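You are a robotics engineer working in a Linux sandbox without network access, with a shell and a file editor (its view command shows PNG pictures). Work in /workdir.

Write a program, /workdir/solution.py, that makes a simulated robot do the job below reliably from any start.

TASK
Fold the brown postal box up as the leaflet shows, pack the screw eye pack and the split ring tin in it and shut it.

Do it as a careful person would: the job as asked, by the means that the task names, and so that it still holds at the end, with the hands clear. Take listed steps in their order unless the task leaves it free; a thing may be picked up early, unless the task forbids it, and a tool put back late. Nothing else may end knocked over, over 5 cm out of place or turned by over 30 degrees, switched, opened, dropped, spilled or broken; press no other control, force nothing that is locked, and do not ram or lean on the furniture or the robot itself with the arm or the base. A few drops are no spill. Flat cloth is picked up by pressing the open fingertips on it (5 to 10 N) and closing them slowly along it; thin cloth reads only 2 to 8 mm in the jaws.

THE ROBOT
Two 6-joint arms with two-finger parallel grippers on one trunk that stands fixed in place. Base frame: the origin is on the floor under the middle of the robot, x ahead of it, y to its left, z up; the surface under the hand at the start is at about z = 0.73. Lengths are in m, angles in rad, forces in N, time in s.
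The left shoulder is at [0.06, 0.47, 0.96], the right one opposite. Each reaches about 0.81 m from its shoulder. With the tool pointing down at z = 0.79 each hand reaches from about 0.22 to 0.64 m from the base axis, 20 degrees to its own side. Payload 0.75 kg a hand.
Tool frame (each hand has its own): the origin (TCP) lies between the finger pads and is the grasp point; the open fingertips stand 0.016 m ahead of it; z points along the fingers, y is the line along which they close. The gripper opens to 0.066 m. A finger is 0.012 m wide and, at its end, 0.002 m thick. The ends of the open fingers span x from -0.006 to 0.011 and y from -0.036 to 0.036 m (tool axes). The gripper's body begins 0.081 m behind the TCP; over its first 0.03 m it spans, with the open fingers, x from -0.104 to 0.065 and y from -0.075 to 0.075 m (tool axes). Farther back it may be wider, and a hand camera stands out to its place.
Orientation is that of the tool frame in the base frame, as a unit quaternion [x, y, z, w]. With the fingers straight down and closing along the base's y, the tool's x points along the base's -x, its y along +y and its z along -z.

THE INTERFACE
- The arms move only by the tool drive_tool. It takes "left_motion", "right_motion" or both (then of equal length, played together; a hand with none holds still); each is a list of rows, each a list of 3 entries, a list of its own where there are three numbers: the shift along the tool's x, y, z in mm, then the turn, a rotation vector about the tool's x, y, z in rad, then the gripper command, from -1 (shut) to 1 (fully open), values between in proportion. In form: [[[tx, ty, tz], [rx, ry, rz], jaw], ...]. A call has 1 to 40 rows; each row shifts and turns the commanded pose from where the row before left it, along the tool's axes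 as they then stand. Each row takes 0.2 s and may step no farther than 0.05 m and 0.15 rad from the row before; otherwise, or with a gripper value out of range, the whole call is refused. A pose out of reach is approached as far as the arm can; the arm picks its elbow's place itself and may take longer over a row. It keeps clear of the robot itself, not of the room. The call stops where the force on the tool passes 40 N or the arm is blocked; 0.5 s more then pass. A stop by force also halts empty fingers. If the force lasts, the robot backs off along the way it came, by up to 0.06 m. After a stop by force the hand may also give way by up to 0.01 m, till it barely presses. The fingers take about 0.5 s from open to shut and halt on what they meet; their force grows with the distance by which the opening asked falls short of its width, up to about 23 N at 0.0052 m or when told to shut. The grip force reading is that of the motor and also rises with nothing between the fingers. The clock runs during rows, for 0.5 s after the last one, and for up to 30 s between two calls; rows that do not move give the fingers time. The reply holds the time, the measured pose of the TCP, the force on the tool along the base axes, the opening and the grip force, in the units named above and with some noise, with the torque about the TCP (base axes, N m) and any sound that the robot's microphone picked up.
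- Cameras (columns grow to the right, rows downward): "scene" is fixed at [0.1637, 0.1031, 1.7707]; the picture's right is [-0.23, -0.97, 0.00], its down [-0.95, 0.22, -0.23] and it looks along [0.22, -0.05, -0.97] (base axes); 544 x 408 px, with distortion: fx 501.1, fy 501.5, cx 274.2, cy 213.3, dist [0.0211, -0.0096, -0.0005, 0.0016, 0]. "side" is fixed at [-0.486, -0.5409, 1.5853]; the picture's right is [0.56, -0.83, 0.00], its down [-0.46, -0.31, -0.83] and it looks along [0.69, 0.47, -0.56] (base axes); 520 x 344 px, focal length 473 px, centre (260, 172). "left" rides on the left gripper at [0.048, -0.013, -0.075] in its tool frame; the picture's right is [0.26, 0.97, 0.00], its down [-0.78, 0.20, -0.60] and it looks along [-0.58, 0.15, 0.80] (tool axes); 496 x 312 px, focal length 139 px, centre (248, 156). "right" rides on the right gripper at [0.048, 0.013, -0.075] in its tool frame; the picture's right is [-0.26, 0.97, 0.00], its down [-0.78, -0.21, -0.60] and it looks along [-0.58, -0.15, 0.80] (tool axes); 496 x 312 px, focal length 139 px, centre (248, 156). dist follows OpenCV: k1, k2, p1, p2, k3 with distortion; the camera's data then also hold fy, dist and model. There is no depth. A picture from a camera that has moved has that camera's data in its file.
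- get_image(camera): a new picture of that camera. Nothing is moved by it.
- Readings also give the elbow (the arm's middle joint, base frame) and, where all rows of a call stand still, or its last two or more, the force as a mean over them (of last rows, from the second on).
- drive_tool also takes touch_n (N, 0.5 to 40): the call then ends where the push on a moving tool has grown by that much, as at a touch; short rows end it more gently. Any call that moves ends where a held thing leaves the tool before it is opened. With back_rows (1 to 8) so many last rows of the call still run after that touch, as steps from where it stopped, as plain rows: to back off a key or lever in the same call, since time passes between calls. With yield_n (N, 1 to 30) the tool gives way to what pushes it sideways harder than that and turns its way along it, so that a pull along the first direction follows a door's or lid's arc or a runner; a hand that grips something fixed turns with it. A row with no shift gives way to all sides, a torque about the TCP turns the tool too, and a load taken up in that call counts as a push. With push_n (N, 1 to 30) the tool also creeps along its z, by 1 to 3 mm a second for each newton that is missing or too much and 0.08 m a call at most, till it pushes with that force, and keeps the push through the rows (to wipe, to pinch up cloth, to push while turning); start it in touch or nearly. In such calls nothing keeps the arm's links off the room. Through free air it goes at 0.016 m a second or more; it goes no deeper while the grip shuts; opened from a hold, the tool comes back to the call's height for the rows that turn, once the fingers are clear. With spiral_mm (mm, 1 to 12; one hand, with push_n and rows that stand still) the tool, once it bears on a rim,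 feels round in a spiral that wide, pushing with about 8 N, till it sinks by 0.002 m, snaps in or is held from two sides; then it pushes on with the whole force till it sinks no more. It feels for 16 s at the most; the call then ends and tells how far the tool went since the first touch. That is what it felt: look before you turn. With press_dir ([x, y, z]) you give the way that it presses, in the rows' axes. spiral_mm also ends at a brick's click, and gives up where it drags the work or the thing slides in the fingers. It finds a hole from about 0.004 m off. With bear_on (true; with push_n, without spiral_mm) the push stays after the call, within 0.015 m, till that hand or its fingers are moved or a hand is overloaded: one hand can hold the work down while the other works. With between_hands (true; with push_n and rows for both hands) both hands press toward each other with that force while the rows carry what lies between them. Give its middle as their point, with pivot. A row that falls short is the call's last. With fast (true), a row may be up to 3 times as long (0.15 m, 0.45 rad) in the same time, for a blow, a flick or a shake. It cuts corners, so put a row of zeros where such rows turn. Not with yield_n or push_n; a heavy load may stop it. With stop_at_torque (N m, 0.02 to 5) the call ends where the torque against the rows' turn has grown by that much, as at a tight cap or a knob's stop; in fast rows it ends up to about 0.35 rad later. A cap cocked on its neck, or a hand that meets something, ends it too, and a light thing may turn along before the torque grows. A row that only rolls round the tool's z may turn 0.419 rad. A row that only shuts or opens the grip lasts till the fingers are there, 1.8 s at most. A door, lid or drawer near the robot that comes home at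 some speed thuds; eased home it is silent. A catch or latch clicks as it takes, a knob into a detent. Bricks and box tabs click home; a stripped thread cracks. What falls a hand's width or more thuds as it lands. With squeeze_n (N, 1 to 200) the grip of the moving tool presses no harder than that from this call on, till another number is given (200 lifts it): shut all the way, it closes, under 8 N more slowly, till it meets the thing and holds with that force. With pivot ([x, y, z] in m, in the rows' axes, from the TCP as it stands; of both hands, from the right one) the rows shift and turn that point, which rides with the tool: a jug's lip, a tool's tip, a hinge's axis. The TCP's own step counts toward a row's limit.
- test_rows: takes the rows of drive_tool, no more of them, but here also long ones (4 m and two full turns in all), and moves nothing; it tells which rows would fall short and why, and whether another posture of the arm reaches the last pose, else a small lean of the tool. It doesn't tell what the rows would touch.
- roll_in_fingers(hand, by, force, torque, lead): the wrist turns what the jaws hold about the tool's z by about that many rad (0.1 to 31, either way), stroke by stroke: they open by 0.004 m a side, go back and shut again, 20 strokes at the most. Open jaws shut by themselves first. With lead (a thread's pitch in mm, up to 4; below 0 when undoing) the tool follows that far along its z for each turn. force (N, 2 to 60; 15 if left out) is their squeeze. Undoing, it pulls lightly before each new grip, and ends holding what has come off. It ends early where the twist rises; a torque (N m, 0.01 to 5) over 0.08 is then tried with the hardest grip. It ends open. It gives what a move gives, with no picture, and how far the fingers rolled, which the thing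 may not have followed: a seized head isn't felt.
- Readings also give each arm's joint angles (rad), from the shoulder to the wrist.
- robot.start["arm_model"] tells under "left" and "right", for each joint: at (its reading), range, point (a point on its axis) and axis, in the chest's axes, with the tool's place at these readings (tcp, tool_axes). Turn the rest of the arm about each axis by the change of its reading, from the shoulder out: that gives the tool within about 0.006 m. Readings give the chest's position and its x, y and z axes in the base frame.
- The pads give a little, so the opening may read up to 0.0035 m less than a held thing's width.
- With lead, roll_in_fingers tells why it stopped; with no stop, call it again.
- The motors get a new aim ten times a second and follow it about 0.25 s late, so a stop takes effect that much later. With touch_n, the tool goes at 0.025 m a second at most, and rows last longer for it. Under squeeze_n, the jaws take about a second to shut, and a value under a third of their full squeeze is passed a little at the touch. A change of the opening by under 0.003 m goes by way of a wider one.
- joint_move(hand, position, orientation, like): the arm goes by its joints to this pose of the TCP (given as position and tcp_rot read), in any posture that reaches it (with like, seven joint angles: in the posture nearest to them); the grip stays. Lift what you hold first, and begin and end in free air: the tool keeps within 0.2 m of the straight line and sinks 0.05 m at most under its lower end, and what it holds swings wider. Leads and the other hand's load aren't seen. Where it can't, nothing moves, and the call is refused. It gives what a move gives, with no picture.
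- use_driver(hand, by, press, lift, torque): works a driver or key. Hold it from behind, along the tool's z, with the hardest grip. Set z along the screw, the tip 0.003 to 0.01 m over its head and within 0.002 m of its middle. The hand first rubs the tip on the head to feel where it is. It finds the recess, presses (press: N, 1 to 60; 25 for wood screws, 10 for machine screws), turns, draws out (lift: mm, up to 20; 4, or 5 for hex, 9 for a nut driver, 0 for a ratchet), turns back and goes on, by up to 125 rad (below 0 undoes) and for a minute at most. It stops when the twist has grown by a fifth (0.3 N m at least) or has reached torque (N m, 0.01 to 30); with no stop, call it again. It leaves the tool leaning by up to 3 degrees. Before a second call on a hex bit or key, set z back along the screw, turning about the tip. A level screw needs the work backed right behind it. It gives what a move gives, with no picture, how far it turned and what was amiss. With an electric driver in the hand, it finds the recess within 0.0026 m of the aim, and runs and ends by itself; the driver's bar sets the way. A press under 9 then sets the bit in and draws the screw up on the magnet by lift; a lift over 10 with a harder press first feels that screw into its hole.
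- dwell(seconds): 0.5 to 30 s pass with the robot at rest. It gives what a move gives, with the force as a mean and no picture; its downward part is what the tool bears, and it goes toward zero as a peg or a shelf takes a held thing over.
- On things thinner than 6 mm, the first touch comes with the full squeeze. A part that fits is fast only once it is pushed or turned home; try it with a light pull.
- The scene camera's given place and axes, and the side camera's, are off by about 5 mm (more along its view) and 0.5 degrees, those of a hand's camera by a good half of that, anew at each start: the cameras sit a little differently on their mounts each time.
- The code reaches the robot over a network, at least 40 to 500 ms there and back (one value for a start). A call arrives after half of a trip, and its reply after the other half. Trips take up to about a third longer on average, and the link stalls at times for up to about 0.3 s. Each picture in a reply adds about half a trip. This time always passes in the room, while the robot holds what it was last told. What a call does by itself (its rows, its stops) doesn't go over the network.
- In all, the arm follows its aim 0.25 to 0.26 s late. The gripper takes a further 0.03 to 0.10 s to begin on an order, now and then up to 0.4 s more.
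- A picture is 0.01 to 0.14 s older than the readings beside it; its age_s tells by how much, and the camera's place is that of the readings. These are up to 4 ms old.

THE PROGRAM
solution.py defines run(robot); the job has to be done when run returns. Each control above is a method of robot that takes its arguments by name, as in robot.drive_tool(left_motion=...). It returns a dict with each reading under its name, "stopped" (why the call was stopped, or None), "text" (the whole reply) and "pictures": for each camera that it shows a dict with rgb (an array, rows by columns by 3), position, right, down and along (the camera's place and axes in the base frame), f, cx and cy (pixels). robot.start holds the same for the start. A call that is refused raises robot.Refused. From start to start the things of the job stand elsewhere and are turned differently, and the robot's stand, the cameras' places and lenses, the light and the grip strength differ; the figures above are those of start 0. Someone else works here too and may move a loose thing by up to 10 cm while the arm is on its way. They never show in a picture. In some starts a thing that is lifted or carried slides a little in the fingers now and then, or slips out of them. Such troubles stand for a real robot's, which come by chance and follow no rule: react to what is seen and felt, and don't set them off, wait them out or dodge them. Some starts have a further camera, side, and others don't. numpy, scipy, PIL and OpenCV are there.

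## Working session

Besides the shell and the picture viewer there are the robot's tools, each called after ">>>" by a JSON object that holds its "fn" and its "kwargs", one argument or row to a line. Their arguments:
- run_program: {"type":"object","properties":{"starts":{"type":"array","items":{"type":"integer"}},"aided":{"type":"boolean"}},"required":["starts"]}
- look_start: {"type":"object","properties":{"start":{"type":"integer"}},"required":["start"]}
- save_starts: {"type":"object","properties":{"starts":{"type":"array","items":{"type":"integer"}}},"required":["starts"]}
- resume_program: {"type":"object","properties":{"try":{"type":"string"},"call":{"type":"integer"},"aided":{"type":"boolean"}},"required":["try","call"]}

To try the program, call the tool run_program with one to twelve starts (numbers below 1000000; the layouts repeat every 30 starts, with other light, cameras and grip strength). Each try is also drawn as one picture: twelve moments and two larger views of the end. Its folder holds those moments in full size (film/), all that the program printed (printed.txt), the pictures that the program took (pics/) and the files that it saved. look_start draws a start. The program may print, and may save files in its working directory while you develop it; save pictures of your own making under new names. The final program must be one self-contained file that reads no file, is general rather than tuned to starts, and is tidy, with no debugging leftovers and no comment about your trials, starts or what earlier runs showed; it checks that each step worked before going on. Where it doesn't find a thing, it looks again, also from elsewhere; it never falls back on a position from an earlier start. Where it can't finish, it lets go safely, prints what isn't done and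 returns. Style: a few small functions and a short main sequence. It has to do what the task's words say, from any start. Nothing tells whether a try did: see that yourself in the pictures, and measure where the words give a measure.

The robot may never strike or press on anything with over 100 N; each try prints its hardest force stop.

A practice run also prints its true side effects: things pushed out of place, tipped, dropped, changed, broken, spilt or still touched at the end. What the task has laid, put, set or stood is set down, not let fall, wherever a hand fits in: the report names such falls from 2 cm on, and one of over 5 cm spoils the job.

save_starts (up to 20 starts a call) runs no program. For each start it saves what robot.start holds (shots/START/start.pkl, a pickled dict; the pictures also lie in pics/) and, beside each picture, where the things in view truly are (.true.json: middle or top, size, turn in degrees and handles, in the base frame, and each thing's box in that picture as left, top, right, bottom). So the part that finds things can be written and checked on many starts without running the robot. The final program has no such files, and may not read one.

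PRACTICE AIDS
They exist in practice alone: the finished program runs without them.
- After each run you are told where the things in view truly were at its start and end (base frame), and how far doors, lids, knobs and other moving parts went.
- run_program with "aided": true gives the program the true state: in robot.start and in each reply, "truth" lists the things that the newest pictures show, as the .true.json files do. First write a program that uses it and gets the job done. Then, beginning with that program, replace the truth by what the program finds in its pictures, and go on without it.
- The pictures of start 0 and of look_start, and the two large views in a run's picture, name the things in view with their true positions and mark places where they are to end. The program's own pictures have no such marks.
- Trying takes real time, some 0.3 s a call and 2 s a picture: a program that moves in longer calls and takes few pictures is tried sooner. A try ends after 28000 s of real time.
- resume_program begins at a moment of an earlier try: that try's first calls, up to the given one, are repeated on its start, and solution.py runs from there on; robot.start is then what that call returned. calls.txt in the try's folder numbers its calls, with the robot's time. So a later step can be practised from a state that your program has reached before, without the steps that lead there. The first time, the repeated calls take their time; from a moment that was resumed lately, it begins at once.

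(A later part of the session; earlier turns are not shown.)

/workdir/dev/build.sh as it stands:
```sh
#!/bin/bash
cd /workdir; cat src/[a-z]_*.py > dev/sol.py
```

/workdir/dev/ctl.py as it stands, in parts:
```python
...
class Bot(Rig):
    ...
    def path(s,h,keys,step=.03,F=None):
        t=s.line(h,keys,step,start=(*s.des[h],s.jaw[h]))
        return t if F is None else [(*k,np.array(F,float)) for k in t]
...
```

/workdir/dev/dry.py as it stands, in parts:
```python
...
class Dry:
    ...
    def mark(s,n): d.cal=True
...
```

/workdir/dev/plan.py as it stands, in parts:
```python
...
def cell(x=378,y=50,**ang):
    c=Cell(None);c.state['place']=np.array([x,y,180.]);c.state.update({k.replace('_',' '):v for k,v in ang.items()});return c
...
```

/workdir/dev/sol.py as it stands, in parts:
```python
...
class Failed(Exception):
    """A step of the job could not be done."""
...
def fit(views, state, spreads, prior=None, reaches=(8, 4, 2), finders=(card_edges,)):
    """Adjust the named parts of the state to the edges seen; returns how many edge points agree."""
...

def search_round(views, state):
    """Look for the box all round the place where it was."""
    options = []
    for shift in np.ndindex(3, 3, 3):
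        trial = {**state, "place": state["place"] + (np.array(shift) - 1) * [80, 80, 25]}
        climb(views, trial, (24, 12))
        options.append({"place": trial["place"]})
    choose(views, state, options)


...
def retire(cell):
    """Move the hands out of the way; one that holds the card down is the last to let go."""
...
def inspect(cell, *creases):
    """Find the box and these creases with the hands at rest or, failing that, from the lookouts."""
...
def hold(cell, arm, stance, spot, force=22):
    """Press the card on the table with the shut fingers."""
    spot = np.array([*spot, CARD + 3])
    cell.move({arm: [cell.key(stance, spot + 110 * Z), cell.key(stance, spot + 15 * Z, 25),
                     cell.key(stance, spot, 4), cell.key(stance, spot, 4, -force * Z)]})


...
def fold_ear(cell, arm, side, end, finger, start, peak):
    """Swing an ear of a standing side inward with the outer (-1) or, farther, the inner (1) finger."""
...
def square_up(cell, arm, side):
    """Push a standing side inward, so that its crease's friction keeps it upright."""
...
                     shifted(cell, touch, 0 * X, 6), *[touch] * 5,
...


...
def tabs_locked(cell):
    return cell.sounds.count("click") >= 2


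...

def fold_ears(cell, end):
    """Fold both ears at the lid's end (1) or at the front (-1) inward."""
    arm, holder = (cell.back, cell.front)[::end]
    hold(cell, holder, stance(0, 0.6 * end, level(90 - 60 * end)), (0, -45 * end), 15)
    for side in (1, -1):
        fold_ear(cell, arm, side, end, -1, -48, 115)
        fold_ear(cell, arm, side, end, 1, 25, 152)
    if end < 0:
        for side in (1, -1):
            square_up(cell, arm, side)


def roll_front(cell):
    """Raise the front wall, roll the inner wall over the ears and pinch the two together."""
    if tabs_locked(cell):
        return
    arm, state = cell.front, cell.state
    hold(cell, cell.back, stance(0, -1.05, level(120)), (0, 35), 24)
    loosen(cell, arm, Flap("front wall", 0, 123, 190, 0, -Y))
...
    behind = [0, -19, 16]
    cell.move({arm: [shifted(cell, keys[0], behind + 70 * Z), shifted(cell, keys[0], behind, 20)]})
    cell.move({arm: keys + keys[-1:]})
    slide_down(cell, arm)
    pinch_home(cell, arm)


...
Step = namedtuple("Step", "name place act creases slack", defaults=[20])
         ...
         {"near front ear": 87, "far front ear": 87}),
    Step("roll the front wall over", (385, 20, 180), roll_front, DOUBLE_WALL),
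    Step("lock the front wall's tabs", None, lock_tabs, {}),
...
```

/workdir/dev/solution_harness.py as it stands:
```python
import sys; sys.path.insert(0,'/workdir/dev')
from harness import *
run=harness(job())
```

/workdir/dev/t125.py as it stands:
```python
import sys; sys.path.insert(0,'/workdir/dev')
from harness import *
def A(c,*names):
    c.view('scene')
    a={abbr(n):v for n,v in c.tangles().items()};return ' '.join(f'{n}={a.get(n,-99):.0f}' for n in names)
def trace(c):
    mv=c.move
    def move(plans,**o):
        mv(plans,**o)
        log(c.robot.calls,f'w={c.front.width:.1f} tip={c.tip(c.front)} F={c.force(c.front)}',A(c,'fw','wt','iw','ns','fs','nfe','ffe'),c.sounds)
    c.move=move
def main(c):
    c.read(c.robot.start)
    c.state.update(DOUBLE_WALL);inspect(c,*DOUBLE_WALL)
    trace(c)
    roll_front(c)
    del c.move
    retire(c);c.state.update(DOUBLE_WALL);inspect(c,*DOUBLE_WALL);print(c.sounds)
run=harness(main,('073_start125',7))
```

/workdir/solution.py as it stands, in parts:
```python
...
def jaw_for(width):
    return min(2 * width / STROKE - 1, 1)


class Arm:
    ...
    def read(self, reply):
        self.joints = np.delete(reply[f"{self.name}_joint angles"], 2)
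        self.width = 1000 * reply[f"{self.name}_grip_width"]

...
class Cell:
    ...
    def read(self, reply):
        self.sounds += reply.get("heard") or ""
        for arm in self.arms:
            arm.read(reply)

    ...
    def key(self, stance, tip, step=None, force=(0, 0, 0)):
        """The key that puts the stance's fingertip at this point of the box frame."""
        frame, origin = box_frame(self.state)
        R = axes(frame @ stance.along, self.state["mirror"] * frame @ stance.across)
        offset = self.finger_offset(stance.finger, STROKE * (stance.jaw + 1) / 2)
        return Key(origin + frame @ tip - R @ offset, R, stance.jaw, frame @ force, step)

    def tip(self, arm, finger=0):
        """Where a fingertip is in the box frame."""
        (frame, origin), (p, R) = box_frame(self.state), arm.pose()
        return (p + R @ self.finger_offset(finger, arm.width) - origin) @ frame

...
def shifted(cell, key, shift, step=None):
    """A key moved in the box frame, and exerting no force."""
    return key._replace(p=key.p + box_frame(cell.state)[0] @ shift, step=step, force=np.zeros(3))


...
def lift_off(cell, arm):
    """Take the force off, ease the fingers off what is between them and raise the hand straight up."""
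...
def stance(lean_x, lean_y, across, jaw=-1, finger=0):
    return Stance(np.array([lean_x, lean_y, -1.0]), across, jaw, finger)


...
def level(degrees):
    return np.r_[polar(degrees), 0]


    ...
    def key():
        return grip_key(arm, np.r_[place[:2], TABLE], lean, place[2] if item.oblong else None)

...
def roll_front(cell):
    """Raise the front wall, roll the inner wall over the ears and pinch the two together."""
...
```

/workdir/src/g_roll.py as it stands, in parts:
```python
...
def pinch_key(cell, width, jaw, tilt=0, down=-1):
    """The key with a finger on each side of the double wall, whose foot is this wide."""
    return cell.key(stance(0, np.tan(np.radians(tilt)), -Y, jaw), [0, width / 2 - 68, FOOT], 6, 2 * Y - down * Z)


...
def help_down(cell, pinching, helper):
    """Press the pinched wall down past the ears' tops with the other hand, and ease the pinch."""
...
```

```bash
cd /workdir && head -22 runs/084_start125/log.txt | cut -c1-170; sed -n '/^def help_down/,/^# ---/p' src/g_roll.py
```

```text
  look 246 [393.  17. 177.] off [ 1.8  0.2 -0.3] fw=52/52 wt=35/28 iw=70/95 ns=89
247 w=65.6 tip=[  93.6 -295.   182.5] F=[-0.7  1.6 -1.3] fw=52 wt=35 iw=70 ns=89 fs=88 nfe=86 ffe=88 
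249 w=47.6 tip=[  -0.7 -104.6   73. ] F=[ 7.1 -3.8  4.2] fw=52 wt=35 iw=70 ns=89 fs=88 nfe=86 ffe=88 
251 w=43.9 tip=[  7.  -48.3  13.7] F=[-2.3  2.2  2.6] fw=85 wt=26 iw=108 ns=90 fs=88 nfe=89 ffe=89 
253 w=40.5 tip=[  7.3 -49.7   9.4] F=[-12.9  15.7 -13.1] fw=86 wt=22 iw=116 ns=90 fs=89 nfe=89 ffe=89 
255 w=23.5 tip=[  5.7 -56.2   6. ] F=[ 16.3 -21.2   0.6] fw=90 wt=33 iw=128 ns=90 fs=89 nfe=90 ffe=90 
257 w=23.1 tip=[  5.9 -56.2   7.9] F=[ 10.5 -12.5  -1.1] fw=90 wt=33 iw=130 ns=90 fs=89 nfe=90 ffe=90 
259 w=22.8 tip=[  5.9 -56.7   7.3] F=[ 10.6 -12.6   1.1] fw=90 wt=32 iw=130 ns=90 fs=89 nfe=90 ffe=90 
261 w=22.8 tip=[  5.7 -57.2   7.9] F=[ 12.3 -15.    0.2] fw=90 wt=32 iw=130 ns=90 fs=89 nfe=90 ffe=90 
263 w=22.8 tip=[  5.8 -57.2   6.3] F=[ 13.4 -14.5   0.2] fw=90 wt=32 iw=130 ns=90 fs=89 nfe=90 ffe=90 
265 w=22.8 tip=[  6.  -57.6   6.9] F=[ 10.3 -12.7  -0.2] fw=90 wt=32 iw=130 ns=90 fs=90 nfe=90 ffe=90 
267 w=22.4 tip=[  5.8 -58.1   8.9] F=[ 11.8 -13.4   0.9] fw=90 wt=32 iw=130 ns=90 fs=90 nfe=90 ffe=90 
269 w=22.4 tip=[  5.8 -57.6   8.4] F=[ 10.9 -13.7   0. ] fw=90 wt=32 iw=130 ns=90 fs=90 nfe=90 ffe=90 
271 w=22.4 tip=[  6.  -58.4   7.6] F=[ 11.7 -13.2   0.1] fw=90 wt=32 iw=131 ns=90 fs=90 nfe=90 ffe=90 
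273 w=22.4 tip=[  6.1 -57.9   8.4] F=[ 11.3 -13.5  -0.1] fw=90 wt=32 iw=131 ns=90 fs=90 nfe=90 ffe=90 
275 w=22.4 tip=[  6.6 -58.5   7.9] F=[ 12.2 -14.5  -0.1] fw=90 wt=32 iw=131 ns=90 fs=90 nfe=90 ffe=90 
277 w=8.8 tip=[  5.1 -64.1   6.2] F=[ 13.5 -17.9   0.4] fw=90 wt=57 iw=122 ns=90 fs=90 nfe=90 ffe=90 
279 w=8.5 tip=[  5.5 -55.1   8.6] F=[ 4.7 -5.4  0.2] fw=90 wt=60 iw=120 ns=90 fs=90 nfe=90 ffe=90 
281 w=8.5 tip=[  4.7 -51.9   9.8] F=[ 3.8 -3.9  0.8] fw=90 wt=60 iw=120 ns=90 fs=90 nfe=90 ffe=90 
  ! 283 stopped in row 9 (left hand): the held thing left the tool; the commanded pose is now the measured one []
  ! 284 stopped in row 3 (left hand): the held thing left the tool; the commanded pose is now the measured one []
285 w=9.9 tip=[  6.2 -50.6  15.9] F=[ 0.8 -1.2 -0.4] fw=90 wt=57 iw=121 ns=90 fs=90 nfe=90 ffe=90 
def help_down(cell, pinching, helper):
    """Press the pinched wall down past the ears' tops with the other hand, and ease the pinch."""
    pose, ridge = stance(-0.5, -0.3, level(240)), np.array([85, -63, 67])
    aside = cell.key(pose, ridge + [10, 120, 70])
    lift_off(cell, helper)
    cell.move({helper: [aside, cell.key(pose, ridge + 8 * Z, 20), cell.key(pose, ridge, 2)]
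               + [cell.key(pose, ridge, 3, -24 * Z)] * 3})
    cell.move({pinching: [pinch_key(cell, 9, jaw_for(width), down=0) for width in (13, 13, 16, 16, 16, 9, 9, 9)]})
    cell.move({helper: [shifted(cell, helper.aim, 0 * Z), shifted(cell, helper.aim, 10 * Z, 5),
                        aside._replace(step=25)]})


def pinch_home(cell, arm):
    """Pinch the double wall, and rock it till its tabs have slid over the base and into their slots."""
    cell.move({arm: [pinch_key(cell, width, jaw_for(width)) for width in (26, 18, 10)]
               + [pinch_key(cell, 14, -1)] * 3})
    for _ in range(12):
        if tabs_locked(cell):
            break
        down = 8 if arm.width < 10.5 else -1
        cell.move({arm: [pinch_key(cell, arm.width, -1, tilt, down) for tilt in (-6, -6, 0, 6, 6, 0)]})
    if not tabs_locked(cell):
        help_down(cell, arm, cell.back)
    cell.move({arm: [pinch_key(cell, arm.width, jaw_for(arm.width + gap), down=0) for gap in (5, 5, 5, 14, 14)]})
```

```bash
cd /workdir && python3 - <<'E'
p='src/g_roll.py';s=open(p).read()
a=s.index('def help_down');b=s.index('def pinch_home')
s=s[:a]+'''def help_down(cell, pinching, helper):
    """Press the pinched wall down past the ears' tops with the other hand, and ease the pinch."""
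    pinch = pinch_key(cell, pinching.width, -1, down=0)
    cell.move({pinching: [pinch] * 3})
    lift_off(cell, helper)
    pose, ridge = stance(-0.5, -0.3, level(240)), np.array([85, cell.tip(pinching)[1], 67])
    aside = cell.key(pose, ridge + [10, 120, 70])
    cell.move({helper: [aside, cell.key(pose, ridge + 8 * Z, 20), cell.key(pose, ridge, 2)]
               + [cell.key(pose, ridge, 3, -24 * Z)] * 3})
    cell.move({pinching: [pinch._replace(jaw=jaw_for(width)) for width in (13, 13, 16, 16, 16, 9, 9, 9)]})
    cell.move({helper: [shifted(cell, helper.aim, 0 * Z), shifted(cell, helper.aim, 10 * Z, 5),
                        aside._replace(step=25)]})


'''+s[b:]
open(p,'w').write(s)
E
dev/build.sh; sed -i "s/    c.state.update(DOUBLE_WALL);inspect(c,\*DOUBLE_WALL)$/    inspect(c)/; s/F={c.force(c.front)}'/F={c.force(c.front)} B={c.tip(c.back)}{c.force(c.back)}'/" dev/t125.py; cp dev/t125.py solution.py; tail -9 solution.py
```

```text
    c.move=move
def main(c):
    c.read(c.robot.start)
    inspect(c)
    trace(c)
    roll_front(c)
    del c.move
    retire(c);c.state.update(DOUBLE_WALL);inspect(c,*DOUBLE_WALL);print(c.sounds)
run=harness(main,('073_start125',7))
```

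>>> {"fn": "resume_program", "kwargs": {
  "try": "072_start125",
  "call": 230,
  "aided": true
}}

```text
start 125: the program ran to its end; ended at 577 s after 86 calls; force stops 0; side effects: none; picture: runs/085_start125/film.png
truly, at the start (base frame, m): brown postal box middle [0.357, 0.07, 0.731], turned 168.0 degrees; screw eye pack middle [0.509, 0.51, 0.738], turned 95.0 degrees; brown postal box inside top [0.357, 0.068, 0.733], turned 168.0 degrees; split ring tin middle [0.528, -0.2, 0.738], turned -164.0 degrees; brown postal box inner wall middle [0.39, 0.228, 0.731], turned to -0.0 degrees (shut 90.0, open 0.0); brown postal box wall top middle [0.384, 0.196, 0.731], turned to -0.0 degrees (shut 90.0, open 0.0); brown postal box lid middle [0.319, -0.114, 0.731], turned to -0.0 degrees (shut 90.0, open 0.0); brown postal box back wall middle [0.338, -0.025, 0.731], turned to -0.0 degrees (shut 90.0, open 0.0); brown postal box front wall middle [0.377, 0.164, 0.731], turned to -0.0 degrees (shut 90.0, open 0.0); brown postal box left lid wing middle [0.43, -0.14, 0.731], turned to 0.0 degrees (shut 90.0, open 0.0); brown postal box left back ear middle [0.462, -0.047, 0.731], turned to 0.0 degrees (shut 90.0, open 0.0); brown postal box lid flap middle [0.301, -0.198, 0.731], turned to -0.0 degrees (shut 90.0, open 0.0); brown postal box right lid wing middle [0.207, -0.094, 0.731], turned to 0.0 degrees (shut 90.0, open 0.0); brown postal box left front ear middle [0.499, 0.134, 0.731], turned to -0.0 degrees (shut 90.0, open 0.0); brown postal box right back ear middle [0.215, 0.005, 0.731], turned to 0.0 degrees (shut 90.0, open 0.0); brown postal box right front ear middle [0.253, 0.186, 0.731], turned to -0.0 degrees (shut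 90.0, open 0.0)
truly, at the end (base frame, m): brown postal box middle [0.388, 0.024, 0.731], turned 176.0 degrees; screw eye pack middle [0.509, 0.51, 0.738], turned 95.0 degrees; brown postal box inside top [0.388, 0.022, 0.733], turned 176.0 degrees; split ring tin middle [0.417, -0.481, 0.738], turned 164.0 degrees; brown postal box lid flap middle [0.37, -0.249, 0.732], turned to 0.3 degrees (shut 90.0, open 0.0); brown postal box wall top middle [0.395, 0.127, 0.781], turned to 34.3 degrees (shut 90.0, open 0.0); brown postal box right lid wing middle [0.262, -0.159, 0.732], turned to 1.3 degrees (shut 90.0, open 0.0); brown postal box lid middle [0.376, -0.163, 0.732], turned to -0.5 degrees (shut 90.0, open 0.0); brown postal box inner wall middle [0.393, 0.101, 0.796], turned to 71.5 degrees (shut 90.0, open 0.0); brown postal box right front ear middle [0.324, 0.093, 0.762], turned to 86.5 degrees (shut 90.0, open 0.0); brown postal box front wall middle [0.393, 0.109, 0.755], turned to 51.5 degrees (shut 90.0, open 0.0); brown postal box left lid wing middle [0.489, -0.173, 0.732], turned to 0.2 degrees (shut 90.0, open 0.0); brown postal box left front ear middle [0.46, 0.084, 0.762], turned to 87.8 degrees (shut 90.0, open 0.0); brown postal box back wall middle [0.382, -0.072, 0.732], turned to 0.3 degrees (shut 90.0, open 0.0); brown postal box right back ear middle [0.316, -0.037, 0.762], turned to 86.1 degrees (shut 90.0, open 0.0); brown postal box right side middle [0.291, 0.03, 0.761], turned to 88.2 degrees (shut 90.0, open 0.0)
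truly, parts that move: brown postal box inner wall turns from 90 (shut) to 0 (open) degrees: -0 at the start, -0 to 122.1 on the way, 71.5 at the end; brown postal box wall top turns from 90 (shut) to 0 (open) degrees: -0 at the start, -0.1 to 61 on the way, 34.3 at the end; brown postal box lid turns from 90 (shut) to 0 (open) degrees: -0 at the start, -0.5 to 1.4 on the way, -0.5 at the end; brown postal box back wall turns from 90 (shut) to 0 (open) degrees: -0 at the start, -1 to 2.4 on the way, 0.3 at the end; brown postal box front wall turns from 90 (shut) to 0 (open) degrees: -0 at the start, -0 to 90.6 on the way, 51.5 at the end; brown postal box left lid wing turns from 90 (shut) to 0 (open) degrees: 0 at the start, 0 to 0.2 on the way, 0.2 at the end; brown postal box left back ear turns from 90 (shut) to 0 (open) degrees: 0 at the start, 0 to 84.6 on the way, 83.6 at the end; brown postal box lid flap turns from 90 (shut) to 0 (open) degrees: -0 at the start, -0 to 0.3 on the way, 0.3 at the end
```

```bash
cd /workdir && cp dev/sol_072.py solution.py; tail -26 $(ls -d runs/* | tail -1)/log.txt | cut -c1-190
```

```text
278 w=8.2 tip=[  1.8 -64.2  10.6] F=[ 5.4 -7.6  2. ] B=[-3.1 33.1  3.8][ 0.5 -1.3 23. ] fw=90 wt=60 iw=120 ns=89 fs=88 nfe=90 ffe=90 
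280 w=8.2 tip=[  1.8 -64.2  10.6] F=[ 6.  -8.   2.8] B=[-2.2 32.5  3.8][ 0.7 -1.9 22.7] fw=90 wt=60 iw=119 ns=89 fs=88 nfe=90 ffe=90 
282 w=8.2 tip=[  2.4 -64.3   9.6] F=[ 7.8 -8.2  2.8] B=[-2.5 32.2  4.9][ 0.1 -0.8 23.1] fw=90 wt=61 iw=119 ns=89 fs=88 nfe=90 ffe=90 
284 w=8.2 tip=[  2.5 -64.4   9.6] F=[ 7.  -8.9  2.4] B=[-2.5 32.2  4.9][ 0.3 -0.6 22.8] fw=90 wt=61 iw=119 ns=89 fs=88 nfe=90 ffe=90 
286 w=8.2 tip=[  2.2 -64.1   9.9] F=[ 6.6 -9.2  1.9] B=[-2.5 32.2  4.9][ 1.7 -2.1 24.3] fw=90 wt=61 iw=119 ns=89 fs=88 nfe=90 ffe=90 
288 w=8.2 tip=[  2.4 -64.3   9.4] F=[ 4.7 -8.7  1.6] B=[-2.5 32.2  4.9][ 1.5 -1.9 24.2] fw=90 wt=61 iw=119 ns=89 fs=88 nfe=90 ffe=90 
290 w=8.2 tip=[  2.1 -64.3   9.1] F=[ 6.4 -9.2  3.1] B=[-2.5 32.2  4.9][ 0.6 -2.2 23.2] fw=90 wt=61 iw=119 ns=89 fs=88 nfe=90 ffe=90 
292 w=8.2 tip=[  2.2 -64.1   9.6] F=[ 5.8 -7.5  0.3] B=[-2.5 32.2  4.9][ 0.8 -0.4 23.8] fw=90 wt=61 iw=119 ns=89 fs=88 nfe=90 ffe=90 
294 w=8.2 tip=[  2.4 -64.1   9.1] F=[ 7.1 -9.4  2.4] B=[-2.5 32.2  4.9][ 1.  -0.9 24.2] fw=90 wt=61 iw=119 ns=89 fs=88 nfe=90 ffe=90 
296 w=8.2 tip=[  2.2 -63.9   9.8] F=[ 6.2 -8.6  1.3] B=[-2.5 32.2  4.9][ 1.7 -1.3 23.8] fw=90 wt=61 iw=119 ns=89 fs=88 nfe=90 ffe=90 
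298 w=8.2 tip=[  1.5 -64.4   9.6] F=[ 7.1 -8.7  1.2] B=[-2.7 32.3  4.8][ 1.1 -1.2 24.7] fw=90 wt=61 iw=119 ns=89 fs=88 nfe=90 ffe=90 
300 w=8.2 tip=[  1.7 -64.6   9.1] F=[ 7.2 -9.6  3.1] B=[-2.5 32.2  4.9][ 0.9 -1.4 23.7] fw=90 wt=61 iw=119 ns=89 fs=88 nfe=90 ffe=90 
302 w=8.2 tip=[  2.1 -63.9  12.6] F=[  5.8  -9.1 -10.8] B=[-3.4 32.8  4.9][ 2.7  1.7 25.7] fw=90 wt=60 iw=119 ns=89 fs=88 nfe=90 ffe=90 
304 w=8.2 tip=[ -1.6 -57.2  19.5] F=[ 0.8 -2.4 -5.5] B=[ -1.9  35.7 127.6][ 2.   1.3 -5.6] fw=90 wt=61 iw=119 ns=89 fs=88 nfe=90 ffe=90 
306 w=8.5 tip=[ -6.  -56.1  22.6] F=[-7.4  5.4 -5.5] B=[ 87.9 -52.9  57.9][ 1.5  8.8 19.9] fw=90 wt=61 iw=119 ns=89 fs=88 nfe=90 ffe=90 
308 w=9.9 tip=[ -3.6 -55.   23.2] F=[-6.7  4.   0.3] B=[ 89.9 -52.6  56.2][ 2.1  4.4 21.2] fw=90 wt=58 iw=120 ns=88 fs=88 nfe=90 ffe=90 
  ! 310 stopped in row 12 (left hand): the held thing left the tool; the commanded pose is now the measured one []
  ! 311 stopped in row 3 (left hand): the held thing left the tool; the commanded pose is now the measured one []
  ! 312 stopped in row 1 (left hand): the held thing left the tool; the commanded pose is now the measured one []
312 w=11.6 tip=[ -0.2 -56.1  17.5] F=[0.1 0.5 0.3] B=[ 88.2   5.1 106.3][-0.2 -0.6  0.4] fw=90 wt=55 iw=121 ns=88 fs=88 nfe=90 ffe=90 
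  ! 314 stopped in row 2 (left hand): the held thing left the tool; the commanded pose is now the measured one []
  ! 315 stopped in row 2 (left hand): the held thing left the tool; the commanded pose is now the measured one []
316 w=8.8 tip=[  1.5 -58.6  15.5] F=[-8.9 10.7 -4.7] B=[ 95.3  56.6 131.8][-1.6 -2.6  1.3] fw=90 wt=59 iw=121 ns=88 fs=88 nfe=90 ffe=90 
318 w=8.2 tip=[  2.4 -59.5  16. ] F=[-3.9  5.5 -4. ] B=[ 94.4  63.3 136.3][ -2.6 -10.2  -4.3] fw=90 wt=58 iw=122 ns=88 fs=88 nfe=90 ffe=90 
320 w=20.7 tip=[  2.6 -55.7  17.5] F=[ 0.1  0.  -4.8] B=[ 94.6  64.  135.7][-2.8 -8.9 -4.2] fw=90 wt=50 iw=115 ns=88 fs=88 nfe=90 ffe=90 
  look 329 [390.  24. 176.] off [ 2.   0.6 -0.3] fw=52/52 wt=34/23 iw=72/95 fs=88
```

```bash
cd /workdir && python3 - <<'E'
p='src/g_roll.py';s=open(p).read()
a=s.index('def help_down');b=s.index('def pinch_home')
s=s[:a]+'''def help_down(cell, pinching, helper):
    """Press the pinched wall down past the ears' tops with the other hand, and ease the pinch."""
    lift_off(cell, helper)
    pose, ridge = stance(-0.5, -0.3, level(240), jaw_for(5)), np.array([85, cell.tip(pinching)[1], 67])
    aside, above = cell.key(pose, ridge + [10, 120, 70], 25), cell.key(pose, ridge + 25 * Z, 25)
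    cell.move({helper: [aside._replace(step=None), above, above, cell.key(pose, ridge, 4)]
               + [cell.key(pose, ridge, 3, -24 * Z)] * 3})
    cell.move({pinching: [pinching.aim._replace(jaw=jaw_for(width), force=np.zeros(3))
                          for width in (13, 13, 16, 16, 16, 16)]})
    cell.move({helper: [shifted(cell, helper.aim, 0 * Z), above._replace(step=8), aside]})


'''+s[b:]
open(p,'w').write(s)
E
dev/build.sh; python3 - <<'E'
p='/workdir/dev/t125.py';s=open(p).read()
s=s.replace("    trace(c)\n    roll_front(c)","    hd=sol.help_down\n    def help_down(c,*a): c.mark('help');trace(c);hd(c,*a)\n    sol.help_down=help_down\n    roll_front(c)").replace("    del c.move\n","    c.__dict__.pop('move',0)\n")
open(p,'w').write(s)
E
cp dev/t125.py solution.py
```

```text
(no output)
```

>>> {"fn": "resume_program", "kwargs": {
  "try": "072_start125",
  "call": 230,
  "aided": true
}}

```text
start 125: the program ran to its end; ended at 567 s after 52 calls; force stops 0; side effects: none; picture: runs/086_start125/film.png
truly, at the start (base frame, m): brown postal box middle [0.357, 0.07, 0.731], turned 168.0 degrees; screw eye pack middle [0.509, 0.51, 0.738], turned 95.0 degrees; brown postal box inside top [0.357, 0.068, 0.733], turned 168.0 degrees; split ring tin middle [0.528, -0.2, 0.738], turned -164.0 degrees; brown postal box inner wall middle [0.39, 0.228, 0.731], turned to -0.0 degrees (shut 90.0, open 0.0); brown postal box wall top middle [0.384, 0.196, 0.731], turned to -0.0 degrees (shut 90.0, open 0.0); brown postal box lid middle [0.319, -0.114, 0.731], turned to -0.0 degrees (shut 90.0, open 0.0); brown postal box back wall middle [0.338, -0.025, 0.731], turned to -0.0 degrees (shut 90.0, open 0.0); brown postal box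 front wall middle [0.377, 0.164, 0.731], turned to -0.0 degrees (shut 90.0, open 0.0); brown postal box left lid wing middle [0.43, -0.14, 0.731], turned to 0.0 degrees (shut 90.0, open 0.0); brown postal box left back ear middle [0.462, -0.047, 0.731], turned to 0.0 degrees (shut 90.0, open 0.0); brown postal box lid flap middle [0.301, -0.198, 0.731], turned to -0.0 degrees (shut 90.0, open 0.0); brown postal box right lid wing middle [0.207, -0.094, 0.731], turned to 0.0 degrees (shut 90.0, open 0.0); brown postal box left front ear middle [0.499, 0.134, 0.731], turned to -0.0 degrees (shut 90.0, open 0.0); brown postal box right back ear middle [0.215, 0.005, 0.731], turned to 0.0 degrees (shut 90.0, open 0.0); brown postal box right front ear middle [0.253, 0.186, 0.731], turned to -0.0 degrees (shut 90.0, open 0.0)
truly, at the end (base frame, m): brown postal box middle [0.398, 0.001, 0.732], turned 178.0 degrees; screw eye pack middle [0.509, 0.51, 0.738], turned 95.0 degrees; brown postal box inside top [0.398, -0.001, 0.733], turned 178.0 degrees; split ring tin middle [0.417, -0.481, 0.738], turned 164.0 degrees; brown postal box lid flap middle [0.387, -0.272, 0.732], turned to 0.8 degrees (shut 90.0, open 0.0); brown postal box right lid wing middle [0.277, -0.185, 0.732], turned to 1.2 degrees (shut 90.0, open 0.0); brown postal box lid middle [0.39, -0.186, 0.732], turned to -0.2 degrees (shut 90.0, open 0.0); brown postal box wall top middle [0.402, 0.105, 0.781], turned to 27.8 degrees (shut 90.0, open 0.0); brown postal box inner wall middle [0.401, 0.079, 0.796], turned to 77.5 degrees (shut 90.0, open 0.0); brown postal box right front ear middle [0.333, 0.069, 0.761], turned to 86.8 degrees (shut 90.0, open 0.0); brown postal box front wall middle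 [0.401, 0.086, 0.755], turned to 51.6 degrees (shut 90.0, open 0.0); brown postal box left lid wing middle [0.504, -0.194, 0.732], turned to 0.2 degrees (shut 90.0, open 0.0); brown postal box right back ear middle [0.328, -0.061, 0.762], turned to 86.1 degrees (shut 90.0, open 0.0); brown postal box back wall middle [0.394, -0.095, 0.732], turned to -0.1 degrees (shut 90.0, open 0.0); brown postal box left back ear middle [0.464, -0.068, 0.762], turned to 83.5 degrees (shut 90.0, open 0.0); brown postal box left front ear middle [0.469, 0.063, 0.762], turned to 87.8 degrees (shut 90.0, open 0.0)
truly, parts that move: brown postal box inner wall turns from 90 (shut) to 0 (open) degrees: -0 at the start, -0 to 128.9 on the way, 77.5 at the end; brown postal box wall top turns from 90 (shut) to 0 (open) degrees: -0 at the start, -0.1 to 58.1 on the way, 27.8 at the end; brown postal box lid turns from 90 (shut) to 0 (open) degrees: -0 at the start, -0.2 to 1.2 on the way, -0.2 at the end; brown postal box back wall turns from 90 (shut) to 0 (open) degrees: -0 at the start, -0.6 to 3 on the way, -0.1 at the end; brown postal box front wall turns from 90 (shut) to 0 (open) degrees: -0 at the start, -0 to 90.5 on the way, 51.6 at the end; brown postal box left lid wing turns from 90 (shut) to 0 (open) degrees: 0 at the start, 0 to 0.2 on the way, 0.2 at the end; brown postal box left back ear turns from 90 (shut) to 0 (open) degrees: 0 at the start, 0 to 84.6 on the way, 83.5 at the end; brown postal box lid flap turns from 90 (shut) to 0 (open) degrees: -0 at the start, -0 to 0.8 on the way, 0.8 at the end
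```

```bash
cd /workdir && cp dev/sol_072.py solution.py; tail -16 $(ls -d runs/* | tail -1)/log.txt | cut -c1-190
```

```text
  look 246 [391.  20. 178.] off [ 2.2  0.2 -0. ] 
  look 256 [391.  18. 178.] off [ 1.1 -0.2  0.4] fw=23/23 fs=81 fbe=85
  ! 260 stopped in row 2 (left hand): the held thing left the tool; the commanded pose is now the measured one []
  ! 261 stopped in row 1 (left hand): the held thing left the tool; the commanded pose is now the measured one []
  ! 262 stopped in row 4 (left hand): the held thing left the tool; the commanded pose is now the measured one []
MARK help call 277 t 536
278 w=23.1 tip=[  3.9 -55.    7.6] F=[ 4.5 -5.4  0.5] B=[ -0.9  35.2 126.6][-2.6 -1.3 -6.4] fw=90 wt=33 iw=129 ns=89 fs=89 nfe=90 ffe=90 
280 w=8.5 tip=[  2.2 -57.1   7.6] F=[-0.2 -1.9  0.9] B=[ 91.9 -54.5  61.9][ 2.1  0.3 23.7] fw=90 wt=58 iw=121 ns=89 fs=89 nfe=90 ffe=90 
282 w=15.3 tip=[  3.3 -55.1   9.1] F=[-5.2  5.9 -6.4] B=[ 92.2 -54.5  61.7][ 1.6  0.3 24.1] fw=90 wt=49 iw=123 ns=89 fs=89 nfe=90 ffe=90 
284 w=16.7 tip=[  2.5 -54.8  10.4] F=[-6.3  6.9  0.1] B=[ 93.6  65.1 136.3][-3.2 -9.  -2.4] fw=90 wt=48 iw=123 ns=89 fs=89 nfe=90 ffe=90 
286 w=29.2 tip=[  1.7 -52.   15.4] F=[-7.   6.5 -5.7] B=[ 93.7  66.5 135.9][-3.1 -7.1 -2.8] fw=89 wt=39 iw=118 ns=89 fs=89 nfe=90 ffe=90 
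  look 295 [400.   2. 178.] off [1.9 1.  0.3] fw=52/51 wt=28/29 iw=78/95 fs=88
```

```bash
cd /workdir && python3 - <<'E'
p='src/g_roll.py';s=open(p).read()
a=s.index('def help_down');b=s.index('def pinch_home')
s=s[:a]+s[b:]
s=s.replace('''    if not tabs_locked(cell):
        help_down(cell, arm, cell.back)
''','')
open(p,'w').write(s)
p='src/b_vision.py';s=open(p).read()
s=s.replace('''def search_round(''','''def measure(views, state, name):
    """The angle of a nearly upright wall whose top edge shows against the table."""
    trial = {**state, name: 86}
    fit(views, trial, {"place": [10, 10, 3], name: 8}, reaches=(5, 3, 2))
    return trial[name]


def search_round(''')
open(p,'w').write(s)
p='src/j_job.py';s=open(p).read()
a=s.index('def fold_ears');b=s.index('def roll_front')
s=s[:a]+'''def hold_base(cell, end):
    """Hold the base down with one hand; returns the other, which is to work at this end."""
    arm, holder = (cell.back, cell.front)[::end]
    hold(cell, holder, stance(0, 0.6 * end, level(90 - 60 * end)), (0, -45 * end), 15)
    return arm


def fold_ears(cell, end):
    """Fold both ears at the lid's end (1) or at the front (-1) inward."""
    arm = hold_base(cell, end)
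    for side in (1, -1):
        fold_ear(cell, arm, side, end, -1, -48, 115)
        fold_ear(cell, arm, side, end, 1, 25, 152)


def square_sides(cell):
    """Set the sides upright, as the ears of a leaning side would keep the inner wall from going home."""
    arm = hold_base(cell, -1)
    for side in (1, -1):
        square_up(cell, arm, side)
    retire(cell)
    if measure(inspect(cell), cell.state, "far side") < 84.5:
        raise Failed("the far side leans out")


'''+s[b:]
s=s.replace('''    Step("roll the front wall over",''','''    Step("square up the sides", (385, 20, 180), square_sides, {}),
    Step("roll the front wall over",''')
open(p,'w').write(s)
E
cp dev/solution_harness.py solution.py; python3 dev/dry.py 21 | cut -c1-200; cp dev/sol_072.py solution.py; diff dev/sol_072.py dev/sol.py; awk 'length>120' dev/sol.py
cat > tmp/sides2.py <<'E'
import sys,pickle,copy; sys.path.insert(0,'/workdir/dev')
from harness import *
S=pickle.load(open('/tmp/sides.pkl','rb'))
R={'unsquared':[],'squared':[]}
for run,call,V,st,A in S:
    if st['near back ear']>50 and st['front wall']<5:
        R['squared' if A.get('near side',0)>88 else 'unsquared'].append(round(measure(V,st,'far side'),1))
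for k,v in R.items(): print(k,sorted(map(float,v)))
E
python3 tmp/sides2.py
```

```text
dry ok 1021 s
  land:906/drive:639 left leaflet -5
  engage:920/drive:639 left leaflet -4
  flick:927/drive:639 left leaflet -5
  bend_to:936/drive:639 hands 17; right near back ear 1; right far back ear 1; left near front ear 1; left far front ear 1
  bend_to:940/drive:639 hands 17; right near back ear 2; right far back ear 2; left near front ear 2; left far front ear 2
  fold_over:966/drive:639 hands 17
  fold_ear:989/drive:639 right near back ear 1; right far back ear 1; left near front ear 1; left far front ear 1
  drag:861/drive:639 left front wall 0; left wall top 0; left inner wall 1; left near front ear 4; right flap 1
  lift_and_lower:1327/drive:639 right flap 0
  lift_and_lower:1329/drive:639 right flap 2
484a485,491
> def measure(views, state, name):
>     """The angle of a nearly upright wall whose top edge shows against the table."""
>     trial = {**state, name: 86}
>     fit(views, trial, {"place": [10, 10, 3], name: 8}, reaches=(5, 3, 2))
>     return trial[name]
> 
> 
987,988c994,995
<     touch = cell.key(stance(0, 0.3, -Y), [101 * side, -35, 48], 5, -3.5 * side * X)
<     cell.move({arm: [shifted(cell, touch, [25 * side, 0, 45]), shifted(cell, touch, 25 * side * X, 20),
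---
>     touch = cell.key(stance(0, 0.3, -Y), [103 * side, -35, 40], 5, -3.5 * side * X)
>     cell.move({arm: [shifted(cell, touch, [25 * side, 0, 55]), shifted(cell, touch, 25 * side * X, 20),
990c997
<                      shifted(cell, touch, 17 * side * X, 8), shifted(cell, touch, [17 * side, 0, 45], 20)]})
---
>                      shifted(cell, touch, 20 * side * X, 8), shifted(cell, touch, [20 * side, 0, 55], 20)]})
1261,1262c1268,1269
< def fold_ears(cell, end):
<     """Fold both ears at the lid's end (1) or at the front (-1) inward."""
---
> def hold_base(cell, end):
>     """Hold the base down with one hand; returns the other, which is to work at this end."""
1264a1272,1277
>     return arm
> 
> 
> def fold_ears(cell, end):
>     """Fold both ears at the lid's end (1) or at the front (-1) inward."""
>     arm = hold_base(cell, end)
1268,1270c1281,1290
<     if end < 0:
<         for side in (1, -1):
<             square_up(cell, arm, side)
---
> 
> 
> def square_sides(cell):
>     """Set the sides upright, as the ears of a leaning side would keep the inner wall from going home."""
>     arm = hold_base(cell, -1)
>     for side in (1, -1):
>         square_up(cell, arm, side)
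>     retire(cell)
>     if measure(inspect(cell), cell.state, "far side") < 84.5:
>         raise Failed("the far side leans out")
1280c1300
<     keys = roll_keys(cell, state["front wall"], state["wall top"] + state["inner wall"])
---
>     keys = roll_keys(cell, state["front wall"], min(state["wall top"] + state["inner wall"], 90))
1363a1384
>     Step("square up the sides", (385, 20, 180), square_sides, {}),
unsquared [80.5, 80.8, 80.9, 81.3, 81.7, 81.7, 81.7, 81.8, 82.1, 82.3, 82.3, 82.3, 82.4, 82.4, 82.6, 82.7, 83.1, 83.2, 83.2, 83.3, 83.3, 83.4, 83.6, 83.7, 83.7, 84.1]
squared [87.4, 87.8, 87.9, 87.9, 88.0, 88.1, 88.1, 88.1, 88.1, 88.2, 88.6, 88.7, 88.7, 88.8, 88.9, 89.3, 89.9, 91.1, 92.5, 92.5, 92.7, 92.7, 92.7, 92.8, 93.5]
```

```bash
cd /workdir && sed -i 's/"far side") < 84.5/"far side") < 85.5/' src/j_job.py && dev/build.sh && cat src/e_drag.py src/i_items.py
```

```text
def reaching(arm, tip, across=Y):
    """Tool axes for this fingertip place: upright, or leaning as far as the reach calls for."""
    out = (tip - shoulder(arm.side)) * [1, 1, 0]
    lean = np.clip((np.linalg.norm(out) - 480) / 6, 0, 33)
    return axes(polar(lean) @ [-Z, unit(out)], across)


def tip_key(arm, tip, step=None, force=(0, 0, 0)):
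    R = reaching(arm, tip)
    return Key(tip - R @ TIP, R, -1, np.array(force, float), step)


def on_blank(state, place, points):
    frame, origin = box_frame({**state, "place": place})
    return origin + points @ frame.T


def drag_point(cell, arm, goal):
    """The point of flat card that this hand reaches best at both ends of a drag."""
    tray = cell.state["front wall"] > 8
    rows = range(130, 240 if tray else 285, 20) if arm is cell.back else (-15, 0) if tray else range(-170, -50, 20)
    points = np.array([(x, y, CARD) for x in ((-20, 0, 20) if tray else (-60, 0, 60)) for y in rows])
    best = np.array([370, 170 * arm.side, TABLE])
    costs = [np.linalg.norm((on_blank(cell.state, place, points) - best) * [2, 1, 0], axis=1)
             for place in (cell.state["place"], goal)]
    return points[np.max(costs, 0).argmin()]


def way_to(cell, goal):
    """The shift and the shorter turn that take the box to this place."""
    x, y, turn = goal - cell.state["place"]
    return np.array([x, y, (turn + 180) % 360 - 180])


def catch_up(arm, tip):
    """The arm's aim, moved on by as much as its fingertip lags behind this point."""
    p, R = arm.pose()
    return arm.aim._replace(p=arm.aim.p + np.clip(tip - p - R @ TIP, -12, 12) * [1, 1, 0], step=4)


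def drag(cell, goal, press=8, pull=0.6):
    """Slide the blank to a place under two fingertips."""
    change = way_to(cell, goal)
    count = int(max(np.linalg.norm(change[:2]) + 4 * abs(change[2]), 30) / 10)
    places = [cell.state["place"] + t * change for t in np.linspace(0, 1, count + 1)]
    plans = {arm: [on_blank(cell.state, place, drag_point(cell, arm, goal)) for place in places]
             for arm in cell.arms}
    cell.move({arm: [tip_key(arm, tips[0] + 90 * Z), tip_key(arm, tips[0] + 10 * Z, 20)]
               for arm, tips in plans.items()})
    cell.move({arm: [tip_key(arm, tips[0], 4), tip_key(arm, tips[0], 4, -press * Z)]
               + [tip_key(arm, tip, 50, press * (pull * unit(tip - last) - Z)) for last, tip in zip(tips, tips[1:])]
               for arm, tips in plans.items()})
    cell.move({arm: [catch_up(arm, tips[-1])] for arm, tips in plans.items()})
    cell.move({arm: [tip_key(arm, tips[-1], 4), tip_key(arm, tips[-1] + 90 * Z, 25)] for arm, tips in plans.items()})
    cell.state["place"] = places[-1]
# ------------------------------------------------------------------------------------ packing

# A thing to pack: how it is found and the score that leaves no doubt, its width in the jaws, whether
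# they must take it across, and its place in the box.
Item = namedtuple("Item", "name find certain width oblong spot")
PACK = Item("screw eye pack", find_pack, 0.8, 48, True, (-32, 6, CARD))
TIN = Item("split ring tin", find_tin, 0.55, 54, False, (33, 6, CARD))
LIKELY = 0.42  # the least score at which a thing counts as found
GRIP_HEIGHT = 4.5


def level(degrees):
    return np.r_[polar(degrees), 0]


def bearing(arm, point):
    """The direction and the distance of a point from the arm's shoulder, seen from above."""
    x, y = point[:2] - shoulder(arm.side)[:2]
    return np.degrees(np.arctan2(y, x)), np.hypot(x, y)


def grip_key(arm, point, lean, line=None):
    """The open fingers round a thing at this point, heading away from the shoulder or along a line."""
    heading, _ = bearing(arm, point)
    if line is not None:
        heading += (line - heading + 90) % 180 - 90
    R = axes(polar(lean) @ [-Z, level(heading)], level(heading + 90))
    return free_key(point + GRIP_HEIGHT * Z - R @ TIP, R)


def above(key, rise, step=None):
    return key._replace(p=key.p + rise * Z, step=step)


def locate(cell, item):
    """The place (x, y, turn) of a thing, looked for from one lookout after another."""
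    matches = []
    for lookout in LOOKOUTS:
        look_from(cell, lookout)
        matches += [item.find(view, cell.state) for view in cell.views()]
        score, place = max(matches, key=lambda match: match[0])
        if score > item.certain:
            break
    if score < LIKELY:
        raise Failed(f"the {item.name} is not in sight")
    return place


def holds(arm, item=None):
    """Whether the shut fingers hold this thing across its width or, with none given, hold anything."""
    return abs(arm.width - item.width + 2) < 5 if item else arm.width > 8


def grasp(cell, arm, item, key):
    cell.move({arm: [above(key, 30, 20), above(key, 22, 8), above(key, 0, 6), key]})
    cell.move({arm: [key._replace(jaw=-1)] * 3}, squeeze_n=200)
    if not holds(arm, item):
        cell.move({arm: [key] * 2})
        raise Failed(f"the fingers missed the {item.name}")


def pick(cell, item, place):
    """Take hold of a thing, following it by the hand's camera; returns the arm and the hand's lean."""
    arm = cell.arms[int(place[1] < 0)]

    def key():
        return grip_key(arm, np.r_[place[:2], TABLE], lean, place[2] if item.oblong else None)

    for aside in (0, 0, 45, -45):
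        lean = np.clip((bearing(arm, place)[1] - 540) / 4, 0, 25)
        hover = above(key(), 85)
        cell.move({arm: [hover._replace(p=hover.p + aside * hover.R[:, 1])] * 2})
        score, seen = item.find(cell.view(arm.name), cell.state)
        moved = np.linalg.norm((seen - place)[:2])
        if score > LIKELY and moved < 130:
            place = seen
            if moved < 15:
                grasp(cell, arm, item, key())
                return arm, lean
    raise Failed(f"the {item.name} is not where it was seen")


def set_down(cell, arm, item, key, height):
    """Take the thing in the hand to this key, by way of this height above it, and let go."""
    tight, ajar = key._replace(jaw=-1), key._replace(jaw=jaw_for(item.width + 7))
    lifted = above(arm.aim, key.p[2] + height - arm.aim.p[2], 15)
    for keys in ([lifted, above(tight, height, 25), above(tight, height)],
                 [above(tight, 10, 15), above(tight, 0, 4), tight._replace(force=-3 * Z)]):
        cell.move({arm: keys})
        if not holds(arm):
            raise Failed(f"the {item.name} slipped out of the fingers")
    cell.move({arm: [ajar] * 3 + [above(ajar, 20, 7), above(ajar, 110, 20)]})


def carry(cell, item, place, goal, height, line=None):
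    """Pick a thing up and set it down at the goal or, if the way is blocked, back where it lay."""
    arm, lean = pick(cell, item, place)
    taken = arm.aim
    try:
        set_down(cell, arm, item, grip_key(arm, goal, lean, line), height)
    except Stopped:
        set_down(cell, arm, item, taken, height)
        raise


def clear_away(cell, item):
    """Move a thing to the table's side if it lies where the box is to be folded."""
    place = locate(cell, item)
    if abs(place[1]) < 400:
        carry(cell, item, place, np.array([420, np.sign(place[1]) * 480, TABLE]), 14)


def in_box(cell, place):
    frame, origin = box_frame(cell.state)
    return (abs((place[:2] - origin[:2]) @ frame[:2, :2]) < [70, 40]).all()


def pack(cell, item):
    place = locate(cell, item)
    if not in_box(cell, place):
        frame, origin = box_frame(cell.state)
        carry(cell, item, place, origin + frame @ item.spot, 80, cell.state["place"][2] + 90)
        retire(cell)
        if not in_box(cell, locate(cell, item)):
            raise Failed(f"the {item.name} is not in the box")
```

```bash
cd /workdir && cp dev/sol.py dev/sol_087.py && cp dev/sol.py solution.py && python3 -c "import solution; print(len(solution.STEPS),'steps')"
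```

```text
16 steps
```

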